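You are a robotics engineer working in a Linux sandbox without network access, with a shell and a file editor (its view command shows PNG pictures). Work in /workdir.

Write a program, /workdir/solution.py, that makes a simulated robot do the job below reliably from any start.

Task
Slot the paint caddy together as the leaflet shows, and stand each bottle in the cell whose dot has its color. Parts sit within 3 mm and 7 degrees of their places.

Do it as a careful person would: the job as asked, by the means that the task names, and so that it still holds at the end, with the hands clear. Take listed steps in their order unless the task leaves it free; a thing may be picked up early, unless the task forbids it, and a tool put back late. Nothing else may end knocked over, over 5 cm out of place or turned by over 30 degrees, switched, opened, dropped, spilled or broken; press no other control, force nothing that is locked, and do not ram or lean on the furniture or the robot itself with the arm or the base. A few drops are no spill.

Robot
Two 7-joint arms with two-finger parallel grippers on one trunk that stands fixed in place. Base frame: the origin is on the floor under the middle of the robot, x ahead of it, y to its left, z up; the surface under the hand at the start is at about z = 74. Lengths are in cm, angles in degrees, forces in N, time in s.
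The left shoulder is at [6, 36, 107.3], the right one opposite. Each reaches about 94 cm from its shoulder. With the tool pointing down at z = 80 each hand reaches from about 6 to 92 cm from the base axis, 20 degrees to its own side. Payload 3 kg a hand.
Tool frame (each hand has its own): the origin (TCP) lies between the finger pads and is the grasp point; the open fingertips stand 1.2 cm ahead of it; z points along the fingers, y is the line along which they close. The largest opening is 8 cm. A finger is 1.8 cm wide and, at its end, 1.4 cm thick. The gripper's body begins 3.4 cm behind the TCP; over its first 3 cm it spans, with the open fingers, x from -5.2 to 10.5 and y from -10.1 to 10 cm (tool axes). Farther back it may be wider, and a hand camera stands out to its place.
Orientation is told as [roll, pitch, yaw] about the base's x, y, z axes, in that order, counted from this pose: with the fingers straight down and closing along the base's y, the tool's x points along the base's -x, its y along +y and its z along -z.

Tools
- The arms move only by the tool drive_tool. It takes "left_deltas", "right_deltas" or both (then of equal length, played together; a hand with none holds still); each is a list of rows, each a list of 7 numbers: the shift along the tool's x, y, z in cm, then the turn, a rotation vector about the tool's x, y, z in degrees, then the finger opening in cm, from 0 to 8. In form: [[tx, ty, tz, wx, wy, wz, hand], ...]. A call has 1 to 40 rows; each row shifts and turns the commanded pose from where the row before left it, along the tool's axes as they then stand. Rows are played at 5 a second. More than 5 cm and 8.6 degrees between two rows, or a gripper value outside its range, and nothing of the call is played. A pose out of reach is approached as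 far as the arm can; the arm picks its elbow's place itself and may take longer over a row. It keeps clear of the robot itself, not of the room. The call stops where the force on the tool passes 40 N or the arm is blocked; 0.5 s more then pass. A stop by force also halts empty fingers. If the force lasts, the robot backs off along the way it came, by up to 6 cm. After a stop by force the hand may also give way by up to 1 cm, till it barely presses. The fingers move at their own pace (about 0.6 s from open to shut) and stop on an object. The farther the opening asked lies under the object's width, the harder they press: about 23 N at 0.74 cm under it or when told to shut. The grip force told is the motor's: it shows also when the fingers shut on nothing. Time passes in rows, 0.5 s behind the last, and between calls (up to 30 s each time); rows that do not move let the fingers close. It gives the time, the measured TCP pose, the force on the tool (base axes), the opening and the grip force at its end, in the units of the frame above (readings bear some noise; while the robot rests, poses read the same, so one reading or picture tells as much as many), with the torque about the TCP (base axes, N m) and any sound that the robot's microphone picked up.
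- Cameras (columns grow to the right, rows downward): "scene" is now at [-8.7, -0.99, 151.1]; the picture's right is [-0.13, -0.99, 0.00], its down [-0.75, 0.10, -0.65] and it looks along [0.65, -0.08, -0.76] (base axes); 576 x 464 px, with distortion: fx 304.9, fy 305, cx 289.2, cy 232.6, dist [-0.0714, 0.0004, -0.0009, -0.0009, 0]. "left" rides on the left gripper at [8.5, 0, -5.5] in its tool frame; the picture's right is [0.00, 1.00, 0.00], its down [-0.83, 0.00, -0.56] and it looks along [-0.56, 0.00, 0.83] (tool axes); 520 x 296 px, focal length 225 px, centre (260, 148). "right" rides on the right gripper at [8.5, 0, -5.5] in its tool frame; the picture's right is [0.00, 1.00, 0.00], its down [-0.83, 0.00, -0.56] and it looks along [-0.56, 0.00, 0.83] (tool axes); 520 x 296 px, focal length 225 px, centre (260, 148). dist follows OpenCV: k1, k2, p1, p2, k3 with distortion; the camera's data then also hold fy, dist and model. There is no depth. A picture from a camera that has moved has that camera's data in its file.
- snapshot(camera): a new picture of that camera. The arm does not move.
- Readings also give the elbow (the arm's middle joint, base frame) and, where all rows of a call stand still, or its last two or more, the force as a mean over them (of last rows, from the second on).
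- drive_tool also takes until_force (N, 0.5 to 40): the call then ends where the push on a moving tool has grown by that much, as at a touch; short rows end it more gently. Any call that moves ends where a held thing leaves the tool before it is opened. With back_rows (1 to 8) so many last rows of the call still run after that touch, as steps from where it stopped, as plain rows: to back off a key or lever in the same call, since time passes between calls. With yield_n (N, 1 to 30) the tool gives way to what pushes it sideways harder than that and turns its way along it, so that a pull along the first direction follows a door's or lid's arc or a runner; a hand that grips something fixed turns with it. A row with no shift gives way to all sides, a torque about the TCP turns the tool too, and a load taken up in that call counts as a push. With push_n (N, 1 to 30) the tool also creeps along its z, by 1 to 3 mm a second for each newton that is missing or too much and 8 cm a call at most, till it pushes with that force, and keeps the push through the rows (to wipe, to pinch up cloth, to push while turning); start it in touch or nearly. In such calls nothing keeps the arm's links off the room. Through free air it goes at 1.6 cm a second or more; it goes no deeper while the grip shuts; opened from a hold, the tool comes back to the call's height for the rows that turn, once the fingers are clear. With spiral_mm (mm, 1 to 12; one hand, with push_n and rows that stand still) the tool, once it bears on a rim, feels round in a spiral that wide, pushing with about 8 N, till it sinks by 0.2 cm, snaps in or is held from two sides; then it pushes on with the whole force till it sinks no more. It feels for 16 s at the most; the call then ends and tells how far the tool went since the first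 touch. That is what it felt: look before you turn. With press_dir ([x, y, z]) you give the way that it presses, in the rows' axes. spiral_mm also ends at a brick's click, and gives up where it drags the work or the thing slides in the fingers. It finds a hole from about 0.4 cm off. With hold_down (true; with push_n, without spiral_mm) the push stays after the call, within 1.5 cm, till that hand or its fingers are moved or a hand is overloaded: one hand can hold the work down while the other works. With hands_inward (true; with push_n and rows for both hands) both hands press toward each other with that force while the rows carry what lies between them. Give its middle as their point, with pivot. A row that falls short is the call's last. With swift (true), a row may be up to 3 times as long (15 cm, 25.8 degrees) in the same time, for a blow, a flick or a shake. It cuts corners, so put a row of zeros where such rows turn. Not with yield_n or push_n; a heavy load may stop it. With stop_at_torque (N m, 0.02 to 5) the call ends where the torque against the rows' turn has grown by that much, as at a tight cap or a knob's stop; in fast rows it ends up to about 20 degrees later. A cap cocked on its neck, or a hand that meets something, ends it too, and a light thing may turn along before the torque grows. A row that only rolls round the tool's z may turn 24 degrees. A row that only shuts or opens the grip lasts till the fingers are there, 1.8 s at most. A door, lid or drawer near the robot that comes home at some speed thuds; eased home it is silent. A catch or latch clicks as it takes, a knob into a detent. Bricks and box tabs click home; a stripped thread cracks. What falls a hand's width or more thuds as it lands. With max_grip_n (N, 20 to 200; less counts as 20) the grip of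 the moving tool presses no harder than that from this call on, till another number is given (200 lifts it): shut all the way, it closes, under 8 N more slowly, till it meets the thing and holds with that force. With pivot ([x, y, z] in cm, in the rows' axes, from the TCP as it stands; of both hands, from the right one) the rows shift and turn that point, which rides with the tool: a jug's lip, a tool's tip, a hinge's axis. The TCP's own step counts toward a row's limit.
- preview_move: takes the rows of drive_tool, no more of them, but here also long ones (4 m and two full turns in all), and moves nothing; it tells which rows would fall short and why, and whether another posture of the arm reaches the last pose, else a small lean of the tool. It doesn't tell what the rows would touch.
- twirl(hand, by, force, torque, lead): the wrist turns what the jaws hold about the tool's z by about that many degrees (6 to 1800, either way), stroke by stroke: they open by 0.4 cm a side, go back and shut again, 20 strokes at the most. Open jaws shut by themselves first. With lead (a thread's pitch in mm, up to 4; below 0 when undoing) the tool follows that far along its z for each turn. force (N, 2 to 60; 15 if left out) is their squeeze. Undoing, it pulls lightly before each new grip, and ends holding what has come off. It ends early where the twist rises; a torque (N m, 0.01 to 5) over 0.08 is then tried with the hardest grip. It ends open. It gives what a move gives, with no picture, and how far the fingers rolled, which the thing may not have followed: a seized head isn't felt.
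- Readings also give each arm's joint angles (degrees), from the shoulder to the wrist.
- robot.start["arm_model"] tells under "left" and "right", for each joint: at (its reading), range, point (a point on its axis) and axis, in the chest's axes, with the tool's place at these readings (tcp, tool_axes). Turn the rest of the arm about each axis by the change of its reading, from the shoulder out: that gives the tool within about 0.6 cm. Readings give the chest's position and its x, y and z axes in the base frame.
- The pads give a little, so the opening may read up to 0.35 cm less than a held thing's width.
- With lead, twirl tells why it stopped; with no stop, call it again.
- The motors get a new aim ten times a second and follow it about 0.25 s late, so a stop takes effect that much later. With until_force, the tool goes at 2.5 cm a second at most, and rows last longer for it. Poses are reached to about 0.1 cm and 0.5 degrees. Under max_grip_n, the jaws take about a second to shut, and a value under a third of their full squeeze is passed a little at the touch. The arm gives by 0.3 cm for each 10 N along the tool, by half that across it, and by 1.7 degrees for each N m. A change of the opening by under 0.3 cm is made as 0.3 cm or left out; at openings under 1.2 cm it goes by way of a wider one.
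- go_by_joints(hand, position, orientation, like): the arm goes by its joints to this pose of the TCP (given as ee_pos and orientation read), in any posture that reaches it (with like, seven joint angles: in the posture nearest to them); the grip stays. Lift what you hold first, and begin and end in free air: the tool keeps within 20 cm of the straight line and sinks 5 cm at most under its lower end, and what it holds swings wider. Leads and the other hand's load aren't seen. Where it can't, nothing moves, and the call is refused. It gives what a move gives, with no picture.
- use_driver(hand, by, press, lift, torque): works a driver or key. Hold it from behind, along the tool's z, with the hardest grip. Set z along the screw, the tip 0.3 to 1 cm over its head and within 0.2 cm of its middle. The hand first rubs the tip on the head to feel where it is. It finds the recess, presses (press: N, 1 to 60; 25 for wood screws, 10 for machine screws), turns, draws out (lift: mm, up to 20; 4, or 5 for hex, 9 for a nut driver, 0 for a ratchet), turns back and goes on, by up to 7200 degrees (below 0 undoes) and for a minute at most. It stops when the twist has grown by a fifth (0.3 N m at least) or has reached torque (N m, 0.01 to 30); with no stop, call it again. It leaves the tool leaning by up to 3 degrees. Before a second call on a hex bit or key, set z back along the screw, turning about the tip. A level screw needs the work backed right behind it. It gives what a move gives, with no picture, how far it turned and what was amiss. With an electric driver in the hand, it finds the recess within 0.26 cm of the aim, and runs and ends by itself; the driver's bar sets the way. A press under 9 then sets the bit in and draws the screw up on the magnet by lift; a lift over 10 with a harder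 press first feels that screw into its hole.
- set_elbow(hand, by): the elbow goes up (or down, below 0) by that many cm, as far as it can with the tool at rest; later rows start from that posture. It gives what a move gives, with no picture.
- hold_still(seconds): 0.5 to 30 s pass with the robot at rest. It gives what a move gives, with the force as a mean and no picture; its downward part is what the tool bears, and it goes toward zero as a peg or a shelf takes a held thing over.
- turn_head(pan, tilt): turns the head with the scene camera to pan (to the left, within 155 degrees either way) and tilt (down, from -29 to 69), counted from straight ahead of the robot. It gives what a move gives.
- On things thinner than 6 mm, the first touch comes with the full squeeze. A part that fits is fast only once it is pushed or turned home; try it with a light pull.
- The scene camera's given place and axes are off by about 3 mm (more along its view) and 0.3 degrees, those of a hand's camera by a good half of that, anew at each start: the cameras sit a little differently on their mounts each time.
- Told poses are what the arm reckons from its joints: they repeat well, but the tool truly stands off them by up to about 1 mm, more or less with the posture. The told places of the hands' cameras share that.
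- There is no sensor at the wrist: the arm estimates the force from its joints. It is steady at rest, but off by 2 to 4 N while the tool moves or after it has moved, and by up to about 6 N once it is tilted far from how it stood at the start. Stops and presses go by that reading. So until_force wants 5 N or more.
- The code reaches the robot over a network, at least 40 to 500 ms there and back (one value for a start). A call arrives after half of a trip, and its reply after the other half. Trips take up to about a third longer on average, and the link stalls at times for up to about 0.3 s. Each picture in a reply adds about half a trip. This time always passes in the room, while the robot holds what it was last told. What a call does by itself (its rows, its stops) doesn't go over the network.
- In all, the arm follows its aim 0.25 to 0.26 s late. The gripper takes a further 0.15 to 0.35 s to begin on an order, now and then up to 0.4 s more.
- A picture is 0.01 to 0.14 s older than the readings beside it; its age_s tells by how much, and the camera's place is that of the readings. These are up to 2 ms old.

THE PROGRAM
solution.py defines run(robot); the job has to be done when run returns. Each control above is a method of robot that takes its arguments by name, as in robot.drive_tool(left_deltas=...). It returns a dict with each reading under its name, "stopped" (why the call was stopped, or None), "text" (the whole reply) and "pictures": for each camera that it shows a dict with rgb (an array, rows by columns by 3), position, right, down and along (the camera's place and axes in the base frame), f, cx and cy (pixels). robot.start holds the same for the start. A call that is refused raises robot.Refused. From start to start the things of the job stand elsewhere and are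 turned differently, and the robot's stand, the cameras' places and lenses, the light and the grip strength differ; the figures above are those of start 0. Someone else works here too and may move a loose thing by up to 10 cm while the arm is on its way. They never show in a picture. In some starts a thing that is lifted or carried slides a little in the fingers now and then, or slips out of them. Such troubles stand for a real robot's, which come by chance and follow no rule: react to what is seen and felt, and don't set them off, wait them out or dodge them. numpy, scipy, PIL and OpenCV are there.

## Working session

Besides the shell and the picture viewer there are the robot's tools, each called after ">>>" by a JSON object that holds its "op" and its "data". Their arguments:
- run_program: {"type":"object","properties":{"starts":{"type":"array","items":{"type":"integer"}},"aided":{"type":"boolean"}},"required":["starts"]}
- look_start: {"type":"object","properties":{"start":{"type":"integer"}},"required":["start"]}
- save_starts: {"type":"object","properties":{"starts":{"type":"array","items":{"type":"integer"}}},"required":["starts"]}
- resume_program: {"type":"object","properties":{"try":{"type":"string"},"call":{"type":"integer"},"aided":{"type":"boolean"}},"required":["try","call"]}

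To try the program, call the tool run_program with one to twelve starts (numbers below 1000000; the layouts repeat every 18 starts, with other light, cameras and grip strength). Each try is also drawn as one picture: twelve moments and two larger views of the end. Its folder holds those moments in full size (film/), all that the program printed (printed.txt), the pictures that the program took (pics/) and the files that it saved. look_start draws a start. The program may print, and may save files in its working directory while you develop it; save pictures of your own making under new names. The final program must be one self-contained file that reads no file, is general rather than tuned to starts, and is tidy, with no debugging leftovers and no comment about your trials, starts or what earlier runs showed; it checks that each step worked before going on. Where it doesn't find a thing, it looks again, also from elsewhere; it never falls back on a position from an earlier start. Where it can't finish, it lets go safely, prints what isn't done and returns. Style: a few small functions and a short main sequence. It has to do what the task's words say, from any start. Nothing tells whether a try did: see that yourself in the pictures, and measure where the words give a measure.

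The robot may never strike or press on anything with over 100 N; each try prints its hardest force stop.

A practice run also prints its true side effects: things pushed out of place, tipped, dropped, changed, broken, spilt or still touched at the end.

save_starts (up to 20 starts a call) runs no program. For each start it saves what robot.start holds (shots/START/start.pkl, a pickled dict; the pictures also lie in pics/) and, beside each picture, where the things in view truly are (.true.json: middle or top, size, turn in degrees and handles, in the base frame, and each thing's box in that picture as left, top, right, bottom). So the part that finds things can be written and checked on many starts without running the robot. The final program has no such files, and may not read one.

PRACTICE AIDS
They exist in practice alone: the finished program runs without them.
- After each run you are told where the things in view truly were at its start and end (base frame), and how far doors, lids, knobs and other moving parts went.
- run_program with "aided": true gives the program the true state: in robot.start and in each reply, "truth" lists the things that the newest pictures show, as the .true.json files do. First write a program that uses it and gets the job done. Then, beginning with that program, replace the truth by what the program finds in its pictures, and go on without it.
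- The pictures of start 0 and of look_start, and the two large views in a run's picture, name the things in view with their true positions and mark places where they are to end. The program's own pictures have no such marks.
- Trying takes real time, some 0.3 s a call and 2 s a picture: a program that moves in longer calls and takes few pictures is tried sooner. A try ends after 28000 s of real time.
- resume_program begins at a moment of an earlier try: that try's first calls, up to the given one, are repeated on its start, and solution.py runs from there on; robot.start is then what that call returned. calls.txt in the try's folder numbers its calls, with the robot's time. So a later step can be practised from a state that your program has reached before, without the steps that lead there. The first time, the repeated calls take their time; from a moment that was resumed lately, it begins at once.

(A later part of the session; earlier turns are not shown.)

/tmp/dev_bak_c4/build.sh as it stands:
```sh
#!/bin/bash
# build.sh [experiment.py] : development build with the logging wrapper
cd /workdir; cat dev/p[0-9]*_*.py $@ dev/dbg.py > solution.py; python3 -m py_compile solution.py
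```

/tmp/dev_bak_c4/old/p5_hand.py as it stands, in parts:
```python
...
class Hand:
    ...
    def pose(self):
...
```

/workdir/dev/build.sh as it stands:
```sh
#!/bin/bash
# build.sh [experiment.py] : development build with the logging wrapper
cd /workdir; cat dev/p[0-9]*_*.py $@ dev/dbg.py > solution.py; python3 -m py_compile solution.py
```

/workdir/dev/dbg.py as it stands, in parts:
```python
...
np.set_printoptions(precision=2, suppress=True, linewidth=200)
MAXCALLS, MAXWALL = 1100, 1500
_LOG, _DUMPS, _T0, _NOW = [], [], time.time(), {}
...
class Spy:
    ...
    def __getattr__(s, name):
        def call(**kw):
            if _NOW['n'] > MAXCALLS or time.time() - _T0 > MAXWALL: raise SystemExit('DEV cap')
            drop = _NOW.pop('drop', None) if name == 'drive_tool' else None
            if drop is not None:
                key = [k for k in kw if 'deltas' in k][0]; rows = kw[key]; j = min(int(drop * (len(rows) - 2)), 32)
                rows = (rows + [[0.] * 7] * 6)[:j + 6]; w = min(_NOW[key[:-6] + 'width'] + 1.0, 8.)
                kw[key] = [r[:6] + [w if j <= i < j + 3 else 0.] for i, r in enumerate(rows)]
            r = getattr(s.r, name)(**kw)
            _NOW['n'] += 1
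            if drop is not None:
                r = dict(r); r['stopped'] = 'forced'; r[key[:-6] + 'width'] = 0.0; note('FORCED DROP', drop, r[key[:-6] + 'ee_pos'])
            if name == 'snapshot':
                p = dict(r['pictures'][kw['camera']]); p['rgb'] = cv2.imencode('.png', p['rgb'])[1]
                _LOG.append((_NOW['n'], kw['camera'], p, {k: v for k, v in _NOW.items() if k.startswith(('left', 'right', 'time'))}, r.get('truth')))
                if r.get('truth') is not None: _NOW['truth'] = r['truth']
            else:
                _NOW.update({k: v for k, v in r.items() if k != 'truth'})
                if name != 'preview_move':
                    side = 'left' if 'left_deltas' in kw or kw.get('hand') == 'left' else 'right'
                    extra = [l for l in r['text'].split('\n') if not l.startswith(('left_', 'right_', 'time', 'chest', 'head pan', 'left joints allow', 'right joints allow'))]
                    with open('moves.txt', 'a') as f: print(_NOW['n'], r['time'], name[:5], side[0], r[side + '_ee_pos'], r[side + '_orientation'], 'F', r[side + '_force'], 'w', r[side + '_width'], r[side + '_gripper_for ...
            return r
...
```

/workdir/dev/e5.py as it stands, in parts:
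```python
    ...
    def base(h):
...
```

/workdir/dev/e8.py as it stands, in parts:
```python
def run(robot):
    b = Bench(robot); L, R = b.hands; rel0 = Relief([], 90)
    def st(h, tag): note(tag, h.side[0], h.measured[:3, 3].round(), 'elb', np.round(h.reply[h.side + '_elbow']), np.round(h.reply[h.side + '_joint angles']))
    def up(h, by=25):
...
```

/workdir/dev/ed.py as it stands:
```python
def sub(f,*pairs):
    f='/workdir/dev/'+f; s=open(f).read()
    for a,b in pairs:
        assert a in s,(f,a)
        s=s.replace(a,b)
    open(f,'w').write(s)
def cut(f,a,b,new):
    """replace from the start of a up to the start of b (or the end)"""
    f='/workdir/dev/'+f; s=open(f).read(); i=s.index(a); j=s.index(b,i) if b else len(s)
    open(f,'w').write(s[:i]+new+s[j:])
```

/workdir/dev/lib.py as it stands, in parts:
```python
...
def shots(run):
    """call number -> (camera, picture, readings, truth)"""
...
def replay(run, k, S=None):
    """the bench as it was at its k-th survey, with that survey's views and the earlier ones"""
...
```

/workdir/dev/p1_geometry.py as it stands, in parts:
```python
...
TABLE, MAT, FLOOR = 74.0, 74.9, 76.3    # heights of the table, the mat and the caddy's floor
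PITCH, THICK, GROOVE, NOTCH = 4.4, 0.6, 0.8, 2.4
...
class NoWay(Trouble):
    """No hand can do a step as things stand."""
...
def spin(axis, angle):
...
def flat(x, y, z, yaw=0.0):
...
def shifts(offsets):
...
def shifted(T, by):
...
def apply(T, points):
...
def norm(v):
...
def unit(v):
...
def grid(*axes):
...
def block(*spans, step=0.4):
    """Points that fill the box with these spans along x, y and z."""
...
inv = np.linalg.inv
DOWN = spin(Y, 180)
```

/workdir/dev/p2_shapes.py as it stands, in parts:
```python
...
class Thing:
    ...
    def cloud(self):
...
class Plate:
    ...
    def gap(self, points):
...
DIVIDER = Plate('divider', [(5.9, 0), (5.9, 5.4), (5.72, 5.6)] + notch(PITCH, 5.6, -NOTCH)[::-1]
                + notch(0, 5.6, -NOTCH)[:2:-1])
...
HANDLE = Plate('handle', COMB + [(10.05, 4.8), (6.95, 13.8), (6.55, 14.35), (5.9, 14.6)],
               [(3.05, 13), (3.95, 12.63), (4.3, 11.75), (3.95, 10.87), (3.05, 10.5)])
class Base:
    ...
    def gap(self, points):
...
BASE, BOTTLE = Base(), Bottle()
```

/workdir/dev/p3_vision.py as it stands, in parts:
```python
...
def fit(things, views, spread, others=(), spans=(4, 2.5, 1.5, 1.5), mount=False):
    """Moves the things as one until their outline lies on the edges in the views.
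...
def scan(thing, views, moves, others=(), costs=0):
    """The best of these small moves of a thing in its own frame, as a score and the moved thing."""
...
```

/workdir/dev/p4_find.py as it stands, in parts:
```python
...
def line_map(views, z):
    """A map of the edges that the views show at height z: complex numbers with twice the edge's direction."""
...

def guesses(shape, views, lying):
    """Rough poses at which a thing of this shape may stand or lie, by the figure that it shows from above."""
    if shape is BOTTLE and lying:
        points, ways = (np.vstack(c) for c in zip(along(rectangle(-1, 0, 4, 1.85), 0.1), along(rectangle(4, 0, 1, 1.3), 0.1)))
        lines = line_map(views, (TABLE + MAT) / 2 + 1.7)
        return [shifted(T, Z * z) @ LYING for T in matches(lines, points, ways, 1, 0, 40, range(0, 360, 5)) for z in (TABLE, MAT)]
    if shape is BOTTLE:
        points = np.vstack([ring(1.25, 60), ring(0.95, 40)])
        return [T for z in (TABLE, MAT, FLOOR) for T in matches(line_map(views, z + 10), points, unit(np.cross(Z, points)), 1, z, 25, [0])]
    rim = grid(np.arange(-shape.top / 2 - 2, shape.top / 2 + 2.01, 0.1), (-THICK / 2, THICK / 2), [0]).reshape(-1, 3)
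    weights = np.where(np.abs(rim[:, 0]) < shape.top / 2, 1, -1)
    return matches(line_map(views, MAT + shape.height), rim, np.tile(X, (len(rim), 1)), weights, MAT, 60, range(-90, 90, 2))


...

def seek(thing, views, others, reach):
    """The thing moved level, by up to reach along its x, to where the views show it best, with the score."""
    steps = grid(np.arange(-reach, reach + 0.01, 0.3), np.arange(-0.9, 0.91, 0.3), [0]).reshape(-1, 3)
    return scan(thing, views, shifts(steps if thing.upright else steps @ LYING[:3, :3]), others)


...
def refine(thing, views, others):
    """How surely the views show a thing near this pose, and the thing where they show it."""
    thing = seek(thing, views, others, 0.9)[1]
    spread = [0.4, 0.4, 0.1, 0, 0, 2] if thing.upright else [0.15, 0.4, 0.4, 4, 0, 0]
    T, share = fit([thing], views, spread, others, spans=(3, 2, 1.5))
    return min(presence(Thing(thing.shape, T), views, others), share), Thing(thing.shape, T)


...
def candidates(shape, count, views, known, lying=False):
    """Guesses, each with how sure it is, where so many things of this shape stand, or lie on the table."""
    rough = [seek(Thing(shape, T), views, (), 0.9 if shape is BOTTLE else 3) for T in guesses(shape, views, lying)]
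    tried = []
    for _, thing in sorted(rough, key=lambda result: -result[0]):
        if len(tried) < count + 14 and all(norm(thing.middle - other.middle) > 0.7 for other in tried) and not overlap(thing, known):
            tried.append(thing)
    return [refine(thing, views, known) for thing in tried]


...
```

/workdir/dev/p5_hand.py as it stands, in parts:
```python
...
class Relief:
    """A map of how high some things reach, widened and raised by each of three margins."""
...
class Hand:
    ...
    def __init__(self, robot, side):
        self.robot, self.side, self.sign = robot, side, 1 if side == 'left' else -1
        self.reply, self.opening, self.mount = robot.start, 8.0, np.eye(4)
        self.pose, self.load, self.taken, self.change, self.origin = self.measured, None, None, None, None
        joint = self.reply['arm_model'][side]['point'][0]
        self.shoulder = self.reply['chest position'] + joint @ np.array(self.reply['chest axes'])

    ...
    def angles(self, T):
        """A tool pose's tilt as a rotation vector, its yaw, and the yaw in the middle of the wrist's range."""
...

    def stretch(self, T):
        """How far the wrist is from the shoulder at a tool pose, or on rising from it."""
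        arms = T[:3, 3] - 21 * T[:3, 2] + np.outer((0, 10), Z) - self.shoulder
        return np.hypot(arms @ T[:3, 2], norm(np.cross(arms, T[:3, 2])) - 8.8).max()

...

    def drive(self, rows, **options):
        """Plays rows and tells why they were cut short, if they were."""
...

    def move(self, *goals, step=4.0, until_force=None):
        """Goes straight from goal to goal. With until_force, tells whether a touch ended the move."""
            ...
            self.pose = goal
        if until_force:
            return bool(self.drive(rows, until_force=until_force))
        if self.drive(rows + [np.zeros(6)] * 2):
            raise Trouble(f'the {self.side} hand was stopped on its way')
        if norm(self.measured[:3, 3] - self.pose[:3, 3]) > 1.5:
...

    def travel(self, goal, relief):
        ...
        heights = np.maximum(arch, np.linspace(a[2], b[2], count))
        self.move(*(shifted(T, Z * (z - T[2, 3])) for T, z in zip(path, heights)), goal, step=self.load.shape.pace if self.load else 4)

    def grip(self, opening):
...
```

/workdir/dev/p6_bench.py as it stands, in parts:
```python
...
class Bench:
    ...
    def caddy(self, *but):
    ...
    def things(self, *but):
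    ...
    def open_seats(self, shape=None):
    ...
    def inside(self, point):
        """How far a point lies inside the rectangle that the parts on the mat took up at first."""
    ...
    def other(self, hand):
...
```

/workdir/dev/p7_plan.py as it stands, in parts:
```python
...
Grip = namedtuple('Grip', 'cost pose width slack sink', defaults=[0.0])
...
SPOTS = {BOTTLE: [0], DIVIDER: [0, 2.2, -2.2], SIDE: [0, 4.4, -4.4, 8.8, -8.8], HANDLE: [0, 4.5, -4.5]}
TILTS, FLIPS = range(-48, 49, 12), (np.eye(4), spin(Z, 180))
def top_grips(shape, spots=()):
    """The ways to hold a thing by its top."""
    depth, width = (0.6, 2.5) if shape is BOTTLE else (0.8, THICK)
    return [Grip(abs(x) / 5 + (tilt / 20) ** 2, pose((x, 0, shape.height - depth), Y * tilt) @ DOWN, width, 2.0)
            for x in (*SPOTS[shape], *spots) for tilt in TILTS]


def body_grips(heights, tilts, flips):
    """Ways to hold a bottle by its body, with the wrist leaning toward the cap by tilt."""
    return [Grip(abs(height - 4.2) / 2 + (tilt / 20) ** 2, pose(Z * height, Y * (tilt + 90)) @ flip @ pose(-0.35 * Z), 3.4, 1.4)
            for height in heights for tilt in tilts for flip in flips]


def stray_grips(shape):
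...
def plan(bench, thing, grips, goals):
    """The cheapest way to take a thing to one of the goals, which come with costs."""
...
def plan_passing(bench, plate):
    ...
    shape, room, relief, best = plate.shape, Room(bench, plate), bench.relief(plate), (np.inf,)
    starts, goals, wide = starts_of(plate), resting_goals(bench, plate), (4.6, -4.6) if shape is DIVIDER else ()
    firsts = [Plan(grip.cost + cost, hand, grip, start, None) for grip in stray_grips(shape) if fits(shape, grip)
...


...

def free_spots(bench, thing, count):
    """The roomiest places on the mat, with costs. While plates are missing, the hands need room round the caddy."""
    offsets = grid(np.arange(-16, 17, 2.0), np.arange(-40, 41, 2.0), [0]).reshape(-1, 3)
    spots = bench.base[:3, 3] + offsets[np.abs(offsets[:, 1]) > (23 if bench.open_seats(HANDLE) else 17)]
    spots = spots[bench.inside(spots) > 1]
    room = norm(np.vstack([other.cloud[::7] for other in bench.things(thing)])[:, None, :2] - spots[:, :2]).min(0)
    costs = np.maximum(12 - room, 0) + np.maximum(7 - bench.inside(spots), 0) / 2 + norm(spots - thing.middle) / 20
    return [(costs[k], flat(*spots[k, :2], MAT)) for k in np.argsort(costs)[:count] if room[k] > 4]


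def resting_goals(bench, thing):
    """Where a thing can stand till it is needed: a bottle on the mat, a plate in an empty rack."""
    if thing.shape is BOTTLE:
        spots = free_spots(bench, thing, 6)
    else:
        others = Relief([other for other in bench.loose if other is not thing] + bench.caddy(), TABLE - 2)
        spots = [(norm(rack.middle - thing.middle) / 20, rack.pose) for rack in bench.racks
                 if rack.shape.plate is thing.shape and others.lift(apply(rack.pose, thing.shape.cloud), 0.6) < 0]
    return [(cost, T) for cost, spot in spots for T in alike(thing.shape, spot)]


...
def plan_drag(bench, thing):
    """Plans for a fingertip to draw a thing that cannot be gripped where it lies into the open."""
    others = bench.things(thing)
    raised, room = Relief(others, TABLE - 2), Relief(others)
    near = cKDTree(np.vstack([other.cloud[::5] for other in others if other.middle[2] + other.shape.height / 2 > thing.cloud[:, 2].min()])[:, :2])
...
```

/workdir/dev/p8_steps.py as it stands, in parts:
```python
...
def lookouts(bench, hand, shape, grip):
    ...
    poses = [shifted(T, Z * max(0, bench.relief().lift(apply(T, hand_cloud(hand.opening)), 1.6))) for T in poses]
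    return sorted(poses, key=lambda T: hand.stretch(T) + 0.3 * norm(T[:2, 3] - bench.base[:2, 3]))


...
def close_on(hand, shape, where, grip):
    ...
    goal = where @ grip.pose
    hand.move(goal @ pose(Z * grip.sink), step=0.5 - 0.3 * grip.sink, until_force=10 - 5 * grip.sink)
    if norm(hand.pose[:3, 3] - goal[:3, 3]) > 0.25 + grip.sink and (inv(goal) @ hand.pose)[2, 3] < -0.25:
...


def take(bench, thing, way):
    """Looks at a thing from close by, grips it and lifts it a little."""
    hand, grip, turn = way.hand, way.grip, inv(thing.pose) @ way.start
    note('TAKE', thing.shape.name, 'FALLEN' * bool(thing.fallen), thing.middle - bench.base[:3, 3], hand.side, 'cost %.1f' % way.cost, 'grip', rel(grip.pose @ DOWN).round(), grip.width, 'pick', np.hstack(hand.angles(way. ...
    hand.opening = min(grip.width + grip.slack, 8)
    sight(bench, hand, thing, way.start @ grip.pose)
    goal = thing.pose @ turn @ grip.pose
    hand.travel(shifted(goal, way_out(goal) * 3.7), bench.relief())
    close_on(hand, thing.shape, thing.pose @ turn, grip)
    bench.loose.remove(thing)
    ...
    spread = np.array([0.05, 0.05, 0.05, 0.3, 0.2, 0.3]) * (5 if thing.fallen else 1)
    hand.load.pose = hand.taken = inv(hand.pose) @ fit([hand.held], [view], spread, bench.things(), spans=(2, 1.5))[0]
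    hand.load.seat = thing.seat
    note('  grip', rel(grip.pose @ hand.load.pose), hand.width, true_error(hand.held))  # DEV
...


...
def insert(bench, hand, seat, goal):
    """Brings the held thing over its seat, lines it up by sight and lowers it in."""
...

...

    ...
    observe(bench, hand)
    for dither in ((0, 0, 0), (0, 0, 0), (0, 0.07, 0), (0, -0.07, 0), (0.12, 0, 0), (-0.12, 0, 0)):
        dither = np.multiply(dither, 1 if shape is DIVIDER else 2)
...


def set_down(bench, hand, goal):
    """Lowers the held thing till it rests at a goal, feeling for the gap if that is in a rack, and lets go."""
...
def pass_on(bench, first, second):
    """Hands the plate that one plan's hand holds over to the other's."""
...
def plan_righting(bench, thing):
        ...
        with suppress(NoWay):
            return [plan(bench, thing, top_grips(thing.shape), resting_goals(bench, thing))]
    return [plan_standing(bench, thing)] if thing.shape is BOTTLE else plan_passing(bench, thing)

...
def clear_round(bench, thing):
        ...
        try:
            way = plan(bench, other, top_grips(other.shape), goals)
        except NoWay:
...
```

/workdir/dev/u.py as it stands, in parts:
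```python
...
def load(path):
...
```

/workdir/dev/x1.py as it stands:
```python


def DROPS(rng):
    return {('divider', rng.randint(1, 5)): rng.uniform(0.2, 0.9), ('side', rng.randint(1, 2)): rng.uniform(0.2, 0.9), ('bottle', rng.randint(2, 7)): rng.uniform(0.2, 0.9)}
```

View /workdir/runs/015_start58/film.png

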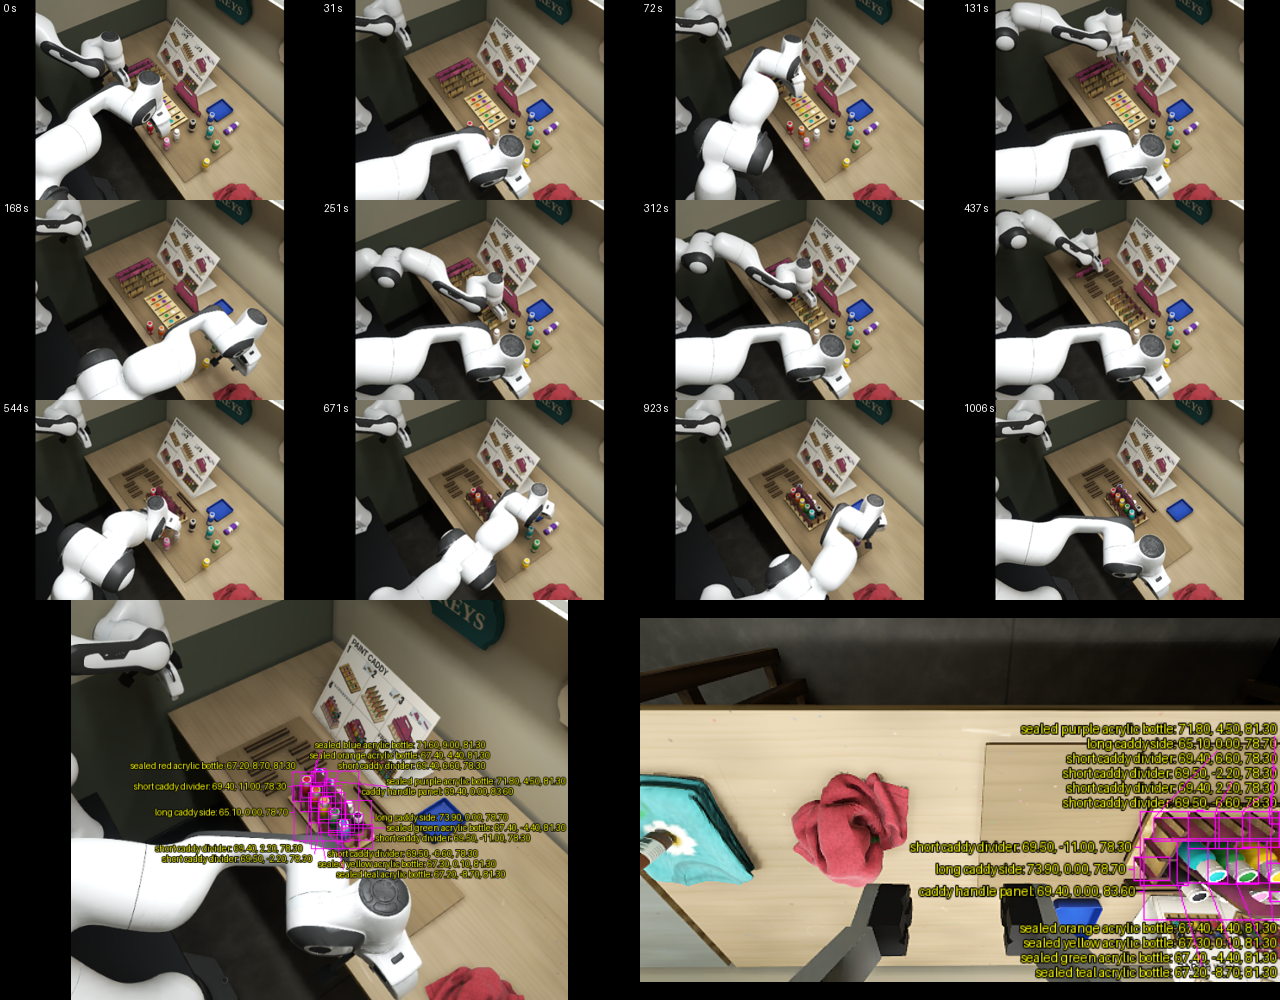

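```bash
cd /workdir; grep -E "accept|paints|found|TROUBLE" runs/015_start58/notes.txt | cut -c1-260; grep -A6 TROUBLE runs/015_start59/notes.txt | cut -c1-200;  grep -B3 TROUBLE runs/015_start59/notes.txt | cut -c1-200; cat dev/lib.py
```

```text
[39 91] accept handle *0.52 0.34 0.19 0.18
[39 91] accept divider *0.58 *0.56 *0.55 *0.53 0.53 *0.52 *0.51 0.27 0.17
[39 91] accept side *0.65 *0.58 0.41 0.40
[39 91] accept bottle *0.77 *0.74 *0.74 *0.72 *0.72 *0.71 *0.68 0.67 *0.65 0.61 0.61 0.50
[39 91] accept [] 
[39 91] paints [(5, -15, -7), (4, 4, -19), (6, -12, -13), (8, 6, -35), (7, -4, -40), (0, 15, -22), (9, 9, -28), (2, -13, -20), (3, -6, -19)] [0.03 0.19 0.12 0.19 0.23 0.07 0.2  0.2  0.04]
[61 168] accept bottle 0.24 0.22 0.22
[61 168] accept [] 
[61 168] paints [(5, -15, -7), (4, 4, -19), (6, -12, -13), (8, 6, -35), (7, -4, -40), (0, 15, -22), (9, 9, -28), (2, -13, -20), (3, -6, -19)] [0.03 0.19 0.12 0.18 0.21 0.07 0.2  0.2  0.06]
[354 790] TROUBLE no bottle can be found
[380 850] accept bottle 0.29 0.24 0.23
[380 850]   found bottle 0.69 [ 22.28 -31.08  -0.22] [1.   0.05 0.  ] [-0.05  1.    0.  ] err [-0.2  -0.12  0.17] tilt 90
[380 850] accept bottle *0.69 0.68 0.41 0.38
[380 850] paints [(1, 22, -31)] [0.03]
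[353 679] TROUBLE the bottle slipped out of the fingers
[379 729]   caddy [-0.03  0.08 -0.03 -0.06  0.27  0.26] 0.61 n 13869
[379 729] loose b0.66
[379 729] seats 0.62 0.48 0.54 0.51 0.51 0.59 0.63 0.64 0.56 0.71 0.85 0.61 0.82 0.84 0.90 0.79 0.76
[379 729]   found bottle 0.76 [-12.62 -33.26   3.38] [-0. -0.  1.] [-0.  1.  0.] err [-0.01  0.05 -0.09] tilt 0
[379 729] accept bottle *0.76 0.69 0.64 0.46
[379 729] paints [(7, 0, -47), (8, -13, -33)] [0.07 0.08]
[345 666] TAKE bottle  [-13.26 -34.8    3.42] right cost 6.6 grip [ 0.  0.  9.  0. -0.  0.] 2.5 pick [ 0. -0.  0. 60.] put [-0.  0.  0. -0.] 78.5
[347 670]   seen [-0.01 -0.12  0.1   0.   -0.   -0.  ] 0.66 err [-0.02 -0.07  0.01] tilt 0
[351 676]   grip [ 0.02 -0.    0.01  0.1  -0.17 -0.  ] 2.47 err [-0.03 -0.09  0.01] tilt 0
[353 679] TROUBLE the bottle slipped out of the fingers
import glob, sys, time
sys.path.insert(0, '/workdir/dev')
from u import *
for f in sorted(glob.glob('/workdir/dev/p[0-9]*_*.py')): exec(compile(open(f).read(), f, 'exec'))
def note(*a): print(*a) if VERBOSE[0] else None
VERBOSE=[1]
def true_error(t): return ''
np.set_printoptions(precision=2, suppress=True, linewidth=170)
def draw(view, things, others=(), im=None, sc=3, col=(0,255,0)):
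    if im is None: im = cv2.resize(np.clip(view.rgb*(130/max(view.rgb.mean(),70)),0,255).astype(np.uint8), None, fx=sc, fy=sc, interpolation=cv2.INTER_CUBIC)
    if things:
        P = outline_of(view, things, others)[:, :3]
        if len(P):
            for q in view.project(P): cv2.circle(im, tuple(int(round(v)) for v in (q + .5) * sc - .5), 1 if sc>2 else 0, col, -1)
    return im
def truth(run): return pickle.load(open(f'runs/{run}/truth.pkl','rb'))
def rel(T): return np.r_[T[:3, 3], turn_of(T)]
def shots(run):
    """call number -> (camera, picture, readings, truth)"""
    out = {}
    for n, cam, p, rd, tr in pickle.load(open(f'runs/{run}/log.pkl', 'rb')):
        p['rgb'] = cv2.imdecode(p['rgb'], 1); out[n] = (cam, p, rd, tr)
    return out
def survey(s, tags, cache={}):
    if not cache: cache.update(pickle.load(open('/workdir/dev/mounts.pkl', 'rb')))
    V = views(f'005_start{s}')
    return [View(V[t], cache[s, t[0]][0], 8) for t in tags.split()], cache[s, 'L'][1]
STARTS = (0,1,2,3,4,7,8,11,12)
def dump(*a): pass
SHAPES = dict(divider=DIVIDER, side=SIDE, handle=HANDLE, bottle=BOTTLE)
class Fake: pass
def replay(run, k, S=None):
    """the bench as it was at its k-th survey, with that survey's views and the earlier ones"""
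    d = pickle.load(open(f'runs/{run}/dumps.pkl', 'rb'))[k]; S = S or shots(run)
    r = Fake(); r.start = d['start']; b = Bench(r)
    b.base, b.home, b.dots, b.area = d['base'], d['home'], d['dots'], d['area']
    for name, T, fallen, seat in d['loose']:
        t = Thing(SHAPES[name], T, fallen); t.seat = seat and b.seats[seat]; b.loose.append(t)
    b.filled = [b.seats[i] for i in d['filled']]; b.racks = [Thing(Rack(SHAPES[n]), T) for n, T in d['racks']]
    for h in b.hands: h.mount = d['mounts'][h.side]
    V = lambda n: n and View(S[n][1], d['mounts'][S[n][0]], S[n][2][S[n][0] + '_width'])
    b.known = True; b.truth = {t['name'] + str(t['centre']): t for n in d['views'] for t in S[n][3] or []}; b.d = d
    return b, [V(n) for n in d['views']], [V(n) for n in d['earlier']]
```

```bash
cd /workdir; cat > /tmp/e.py <<'E'
import sys; sys.path.insert(0,'/workdir/dev')
from ed import *
cut('p5_hand.py','    def stretch(self, T):','    def drive(self',
'''    def stretch(self, T, rise=8):
        """How far the wrist is from the shoulder at a tool pose, or on rising from it."""
        arms = T[:3, 3] - 21 * T[:3, 2] + np.outer((0, rise), Z) - self.shoulder
        return np.hypot(arms @ T[:3, 2], norm(np.cross(arms, T[:3, 2])) - 8.8).max()

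    def bend(self, T):
        """About how far the fingers point below the line of the forearm at a tool pose."""
        out = unit((T[:3, 3] - self.shoulder) * (1, 1, 0))
        lean = np.arctan2(T[:3, 2] @ out, -T[2, 2])
        arm = T[:3, 3] - 21 * T[:3, 2] - 8.8 * (np.cos(lean) * out + np.sin(lean) * Z) - self.shoulder
        corner = np.arccos(min((arm @ arm + 39.3 ** 2 - 32.7 ** 2) / (2 * 39.3 * norm(arm)), 1))
        return 78 - np.degrees(lean + corner - np.arcsin(arm[2] / norm(arm)))

    def effort(self, T):
        """A cost for reaching a tool pose: higher where that has gone wrong before, infinite out of reach."""
        stretch, (_, yaw, middle) = self.stretch(T), self.angles(T)
        if not 30 < stretch < 71.5 or abs(yaw - middle) > 148 or self.bend(T) < -20:
            return np.inf
        doubts = sum(np.abs(T - failed)[:3, :3].max() < 0.15 and norm((T - failed)[:3, 3]) < 2 for failed in self.failed)
        return max(stretch - 66, 0) ** 2 / 8 + stretch / 50 + ((yaw - middle) / 150) ** 2 + 8 * T[2, 1] ** 2 + 3 * doubts

    def within_reach(self, T):
        """A tool pose, leant outward as far as it takes to reach it."""
        axis = unit(np.cross(T[:3, 3] - self.shoulder, Z)) @ T[:3, :3]
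        poses = [T @ spin(axis, lean) for lean in range(0, 31, 3)]
        return next((T for T in poses if self.stretch(T, 0) < 70.5), poses[-1])

''')
sub('p5_hand.py',
("self.pose, self.load, self.taken, self.change, self.origin = self.measured, None, None, None, None",
 "self.pose, self.failed = self.measured, []\n        self.load, self.taken, self.change, self.origin = None, None, None, None"),
('''        if until_force:
            return bool(self.drive(rows, until_force=until_force))
        if self.drive(rows + [np.zeros(6)] * 2):
            raise''','''        if until_force and self.drive(rows, until_force=until_force):
            return True
        if not until_force and self.drive(rows + [np.zeros(6)] * 2):
            raise'''),
('''        self.move(*(shifted(T, Z * (z - T[2, 3])) for T, z in zip(path, heights)), goal, step=self.load.shape.pace if self.load else 4)''',
'''        path = [self.within_reach(shifted(T, Z * (z - T[2, 3]))) for T, z in zip(path, heights)]
        self.move(*path, goal, step=self.load.shape.pace if self.load else 4)'''))
sub('p4_find.py',
("def guesses(shape, views, lying):","def guesses(shape, views, known, lying):"),
("        lines = line_map(views, (TABLE + MAT) / 2 + 1.7)\n","        lines = line_map(views, (TABLE + MAT) / 2 + 1.7) * (Relief(known, 0).maps[0.6] < TABLE)\n"),
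("guesses(shape, views, lying)]","guesses(shape, views, known, lying)]"),
('''def seek(thing, views, others, reach):
    """The thing moved level, by up to reach along its x, to where the views show it best, with the score."""
    steps = grid(np.arange(-reach, reach + 0.01, 0.3), np.arange(-0.9, 0.91, 0.3), [0]).reshape(-1, 3)
''','''def seek(thing, views, others, reach, step=0.3):
    """The thing moved level, by up to reach along its x, to where the views show it best, with the score."""
    steps = grid(np.arange(-reach, reach + 0.01, step), step * np.arange(-3, 4), [0]).reshape(-1, 3)
'''),
("    thing = seek(thing, views, others, 0.9)[1]\n","    thing = seek(seek(thing, views, others, 0.9)[1], views, others, 0.5, 0.1)[1]\n"))
sub('p8_steps.py',
("    return sorted(poses, key=lambda T: hand.stretch(T) + 0.3 * norm(T[:2, 3] - bench.base[:2, 3]))",
 "    poses.sort(key=lambda T: hand.stretch(T) + 0.3 * norm(T[:2, 3] - bench.base[:2, 3]))\n    return [hand.within_reach(T) for T in poses]"),
('''    hand.load.pose = hand.taken = inv(hand.pose) @ fit([hand.held], [view], spread, bench.things(), spans=(2, 1.5))[0]
''','''    steps = block((-0.4, 0.4), (0, 0), (-0.2, 0.2), step=0.1)
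    held = scan(hand.held, [view], shifts(steps), bench.things(), 0.2 * norm(steps))[1]
    hand.load.pose = hand.taken = inv(hand.pose) @ fit([held], [view], spread, bench.things(), spans=(2, 1.5))[0]
'''),
('''    take(bench, thing, way)
    if onward:
        pass_on(bench, way, onward)
        way = onward
    if seat:
        insert(bench, way.hand, seat, way.goal)
    else:
        set_down(bench, way.hand, way.goal)
''','''    last = onward or way
    try:
        take(bench, thing, way)
        if onward:
            pass_on(bench, way, onward)
        if seat:
            insert(bench, last.hand, seat, last.goal)
        else:
            set_down(bench, last.hand, last.goal)
    except Trouble:
        way.hand.failed += [T @ way.grip.pose for T in (way.start, way.goal)]
        raise
'''))
cut('p7_plan.py','def free_spots','def resting_goals',
'''def free_spots(bench, thing, count):
    """Roomy places on the mat, with costs, best where both hands reach. The plates need room round the caddy."""
    offsets = grid(np.arange(-16, 17, 2.0), np.arange(-40, 41, 2.0), [0]).reshape(-1, 3)
    free = np.abs(offsets[:, 1]) > 23 if bench.open_seats(HANDLE) else (np.abs(offsets[:, 1]) > 17) | (offsets[:, 0] < -11)
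    spots = bench.base[:3, 3] + offsets[free]
    spots = spots[bench.inside(spots) > 1]
    room = norm(np.vstack([other.cloud[::7] for other in bench.things(thing)])[:, None, :2] - spots[:, :2]).min(0)
    reach = np.max([norm((spots - hand.shoulder)[:, :2]) for hand in bench.hands], 0)
    costs = (np.maximum(12 - room, 0) + np.maximum(7 - bench.inside(spots), 0) / 2 + norm(spots - thing.middle) / 20
             + 8 * (thing.fallen and thing.upright) * (reach > 76))
    chosen = []
    for k in np.argsort(costs):
        if room[k] > 4 and len(chosen) < count and all(norm(spots[k] - spots[j]) > 3 for j in chosen):
            chosen.append(k)
    return [(costs[k], flat(*spots[k, :2], MAT)) for k in chosen]


''')
E
python3 /tmp/e.py; cat > dev/t_bend.py <<'E'
from lib import *
R=[]
for run in ('015_start62','015_start65','015_start56'):
    S=shots(run); b,_,_=replay(run,0,S)
    for n,(cam,p,rd,tr) in S.items():
        h=b.hands[cam=='right']; h.reply=rd
        R.append((h.bend(h.measured), rd[cam+'_joint angles'][5], rd[cam+'_joint angles'][4]))
R=np.array(R); o=np.argsort(R[:,0]); print(R[o][:12].round()); print(R[o][::30].round())
E
cd /workdir; PYTHONPATH=dev python3 dev/t_bend.py
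```

```text
Traceback (most recent call last):
  File "/workdir/dev/t_bend.py", line 1, in <module>
    from lib import *
  File "/workdir/dev/lib.py", line 3, in <module>
    from u import *
  File "/workdir/dev/u.py", line 1, in <module>
    import pickle, json, cv2, numpy as np
ModuleNotFoundError: No module named 'cv2'
```

```bash
cd /workdir; python3 dev/t_bend.py | tr '\n' ' '
```

```text
[[ -50.   34.  130.]  [ -40.  -32.   -5.]  [ -39.   14. -142.]  [ -39.  -31.   -8.]  [ -38.  -32.   25.]  [ -38.  -30.   10.]  [ -38.  -30.    8.]  [ -38.  -33.   28.]  [ -38.  -32.   25.]  [ -38.  -30.    8.]  [ -37.  -30.   11.]  [ -25.   39. -111.]] [[-50.  34. 130.]  [ 18.  22. -34.]  [ 27.  26.  -1.]  [ 32.  47. -54.]  [ 36.  36. -10.]  [ 38.  43. -35.]  [ 41.  41.  -5.]  [ 44.  46. -24.]  [ 45.  48. -27.]  [ 46.  50. -29.]  [ 48.  48.  -8.]  [ 50.  50.  -2.]  [ 52.  53. -19.]  [ 52.  53.  11.]  [ 54.  54.  -8.]  [ 57.  57.  -5.]  [ 59.  73.  46.]  [ 66.  72. -32.]  [ 67.  82.  41.]  [ 69.  79.  47.]  [ 70.  73.  21.]  [ 77.  94.  53.]] 
```

```bash
cd /workdir; cat > /tmp/e.py <<'E'
import sys; sys.path.insert(0,'/workdir/dev')
from ed import *
sub('p5_hand.py',("self.bend(T) < -20","self.bend(T) < -23"))
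sub('p7_plan.py',
('''    """The ways to hold a thing by its top."""
    depth, width = (0.6, 2.5) if shape is BOTTLE else (0.8, THICK)
    return [Grip(abs(x) / 5 + (tilt / 20) ** 2, pose((x, 0, shape.height - depth), Y * tilt) @ DOWN, width, 2.0)
            for x in (*SPOTS[shape], *spots) for tilt in TILTS]
''','''    """The ways to hold a thing by its top."""
    depth, width = (0.6, 2.5) if shape is BOTTLE else (0.8, THICK)
    return [Grip(abs(x) / 5 + (tilt / 20) ** 2, pose((x, 0, shape.height - depth), Y * tilt) @ DOWN, width, 2.0)
            for x in (*SPOTS[shape], *spots) for tilt in TILTS]


def tight_grips(shape):
    """The ways to hold a thing by its top, with those for where there is little room for the fingers."""
    grips = top_grips(shape, (4.9, -4.9) if shape is DIVIDER else ())
    return grips + [Grip(grip.cost + 4 + 4 * rise, shifted(grip.pose, Z * rise), grip.width, 1.0, rise)
                    for grip in grips if grip.pose[2, 2] < -0.97 for rise in (0, 0.7, 1.4)]
'''),
('''    others = bench.things(thing)
    raised, room''','''    if abs(thing.pose[2, 2]) > 0.6 or abs(thing.pose[2, 0]) > 0.6:
        raise NoWay(f'the {thing.shape.name} does not lie flat')
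    others = bench.things(thing)
    raised, room'''))
sub('p8_steps.py',
("step=0.5 - 0.3 * grip.sink, until_force=10 - 5 * grip.sink)","step=0.25 if grip.sink else 0.5, until_force=6 if grip.sink else 10)"),
("return [plan(bench, thing, top_grips(thing.shape), resting_goals(bench, thing))]","return [plan(bench, thing, tight_grips(thing.shape), resting_goals(bench, thing))]"),
("way = plan(bench, other, top_grips(other.shape), goals)","way = plan(bench, other, tight_grips(other.shape), goals)"),
('''    for dither in ((0, 0, 0), (0, 0, 0), (0, 0.07, 0), (0, -0.07, 0), (0.12, 0, 0), (-0.12, 0, 0)):''',
 '''    for dither in ((0, 0, 0), (0, 0, 0), (0.12, 0, 0), (-0.12, 0, 0), (0, 0.07, 0), (0, -0.07, 0)):'''))
sub('dbg.py',("j = min(int(drop * (len(rows) - 2)), 32)","j = min(int(drop * (len(rows) - 2)) if drop < 1 else min(drop, len(rows) - 2), 32)"))
open('/workdir/dev/x1.py','w').write('''

def DROPS(rng):
    when = lambda: rng.randint(1, 16) if rng.random() < 0.75 else rng.uniform(0.3, 0.95)
    return {('divider', rng.randint(1, 6)): when(), ('side', rng.randint(1, 2)) if rng.random() < 0.6 else ('handle', 1): when(), ('bottle', rng.randint(2, 9)): when()}
''')
E
python3 /tmp/e.py; cat dev/t_s3.py; python3 dev/t_s3.py 2>&1 | tail -20 | cut -c1-200
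```

```text
import sys; sys.path.insert(0,'dev')
from lib import *
for run,k in (('014_start36',1),('014_start41',3)):
    b,V,E=replay(run,k); t=time.time()
    b.recheck(V); b.search(V,E); print('%.1fs'%(time.time()-t))
    for th in b.loose:
        if th.fallen:
            for f in (plan_righting,plan_drag):
                t=time.time()
                try:
                    P=f(b,th)
                    if f is plan_drag: print('drag',P.hand.side,'%.1f'%P.cost,(P.goal-P.start)[:3,3],np.hstack(P.hand.angles(P.start)[:2]).round())
                    else:
                        for w in P: print('  ',w.hand.side,'%.1f'%w.cost,rel(w.grip.pose).round(1),w.grip.width,w.grip.sink,'from',np.hstack(w.hand.angles(w.start@w.grip.pose)[:2]).round())
                except NoWay as e: print('  ',e)
                print(th.shape.name,th.middle,'%.1fs'%(time.time()-t))
accept divider 0.24 0.22 0.21
  found divider 0.57 [0.13 4.56 1.72] [-0.   -0.84  0.54] [0.02 0.54 0.84] 
accept divider *0.57 0.32 0.17 0.16
14.4s
   left 11.8 [  0.    0.    5.5   0.  180.    0. ] 0.6 0.7 from [ 9.  1. -0. -0.]
divider [54.29  1.7  78.44] 1.1s
   the divider does not lie flat
divider [54.29  1.7  78.44] 0.0s
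   no hand can pick the fallen divider up
divider [54.2   4.41 78.  ] 0.5s
drag left -17.4 [-14.87   1.96   0.  ] [ -0.   0.   0. -90.]
divider [54.2   4.41 78.  ] 1.2s
  caddy [-0.03  0.03  0.01  0.07 -0.21  0.17] 0.71 n 10165
loose h0.63 s0.67 s0.73 b0.69 b0.67 b0.61 b0.59 b0.55 b0.54 b0.45 b0.55 b0.66 b0.65 d0.66
seats 0.55 0.58 0.56 0.57 0.54
2.5s
   no hand can pick the fallen divider up
divider [62.5  14.25 76.15] 0.5s
drag right -11.2 [-17.85  -2.35   0.  ] [ 0. -0.  0. 90.]
divider [62.5  14.25 76.15] 0.4s
```

```bash
cd /workdir; cat > /tmp/e.py <<'E'
import sys; sys.path.insert(0,'/workdir/dev')
from ed import *
sub('p7_plan.py',("(4.9, -4.9)","(4.6, -4.6)"),
("    if abs(thing.pose[2, 2]) > 0.6 or abs(thing.pose[2, 0]) > 0.6:","    if np.abs(thing.pose[2, ::2]).max() > 0.6 or BASE.gap(apply(inv(bench.base), thing.cloud)).min() < -0.35:"))
sub('dbg.py',("MAXCALLS, MAXWALL = 1100, 1500","MAXCALLS, MAXWALL = 1100, 1700"))
E
python3 /tmp/e.py; bash dev/build.sh dev/x1.py
```

```text
(no output)
```

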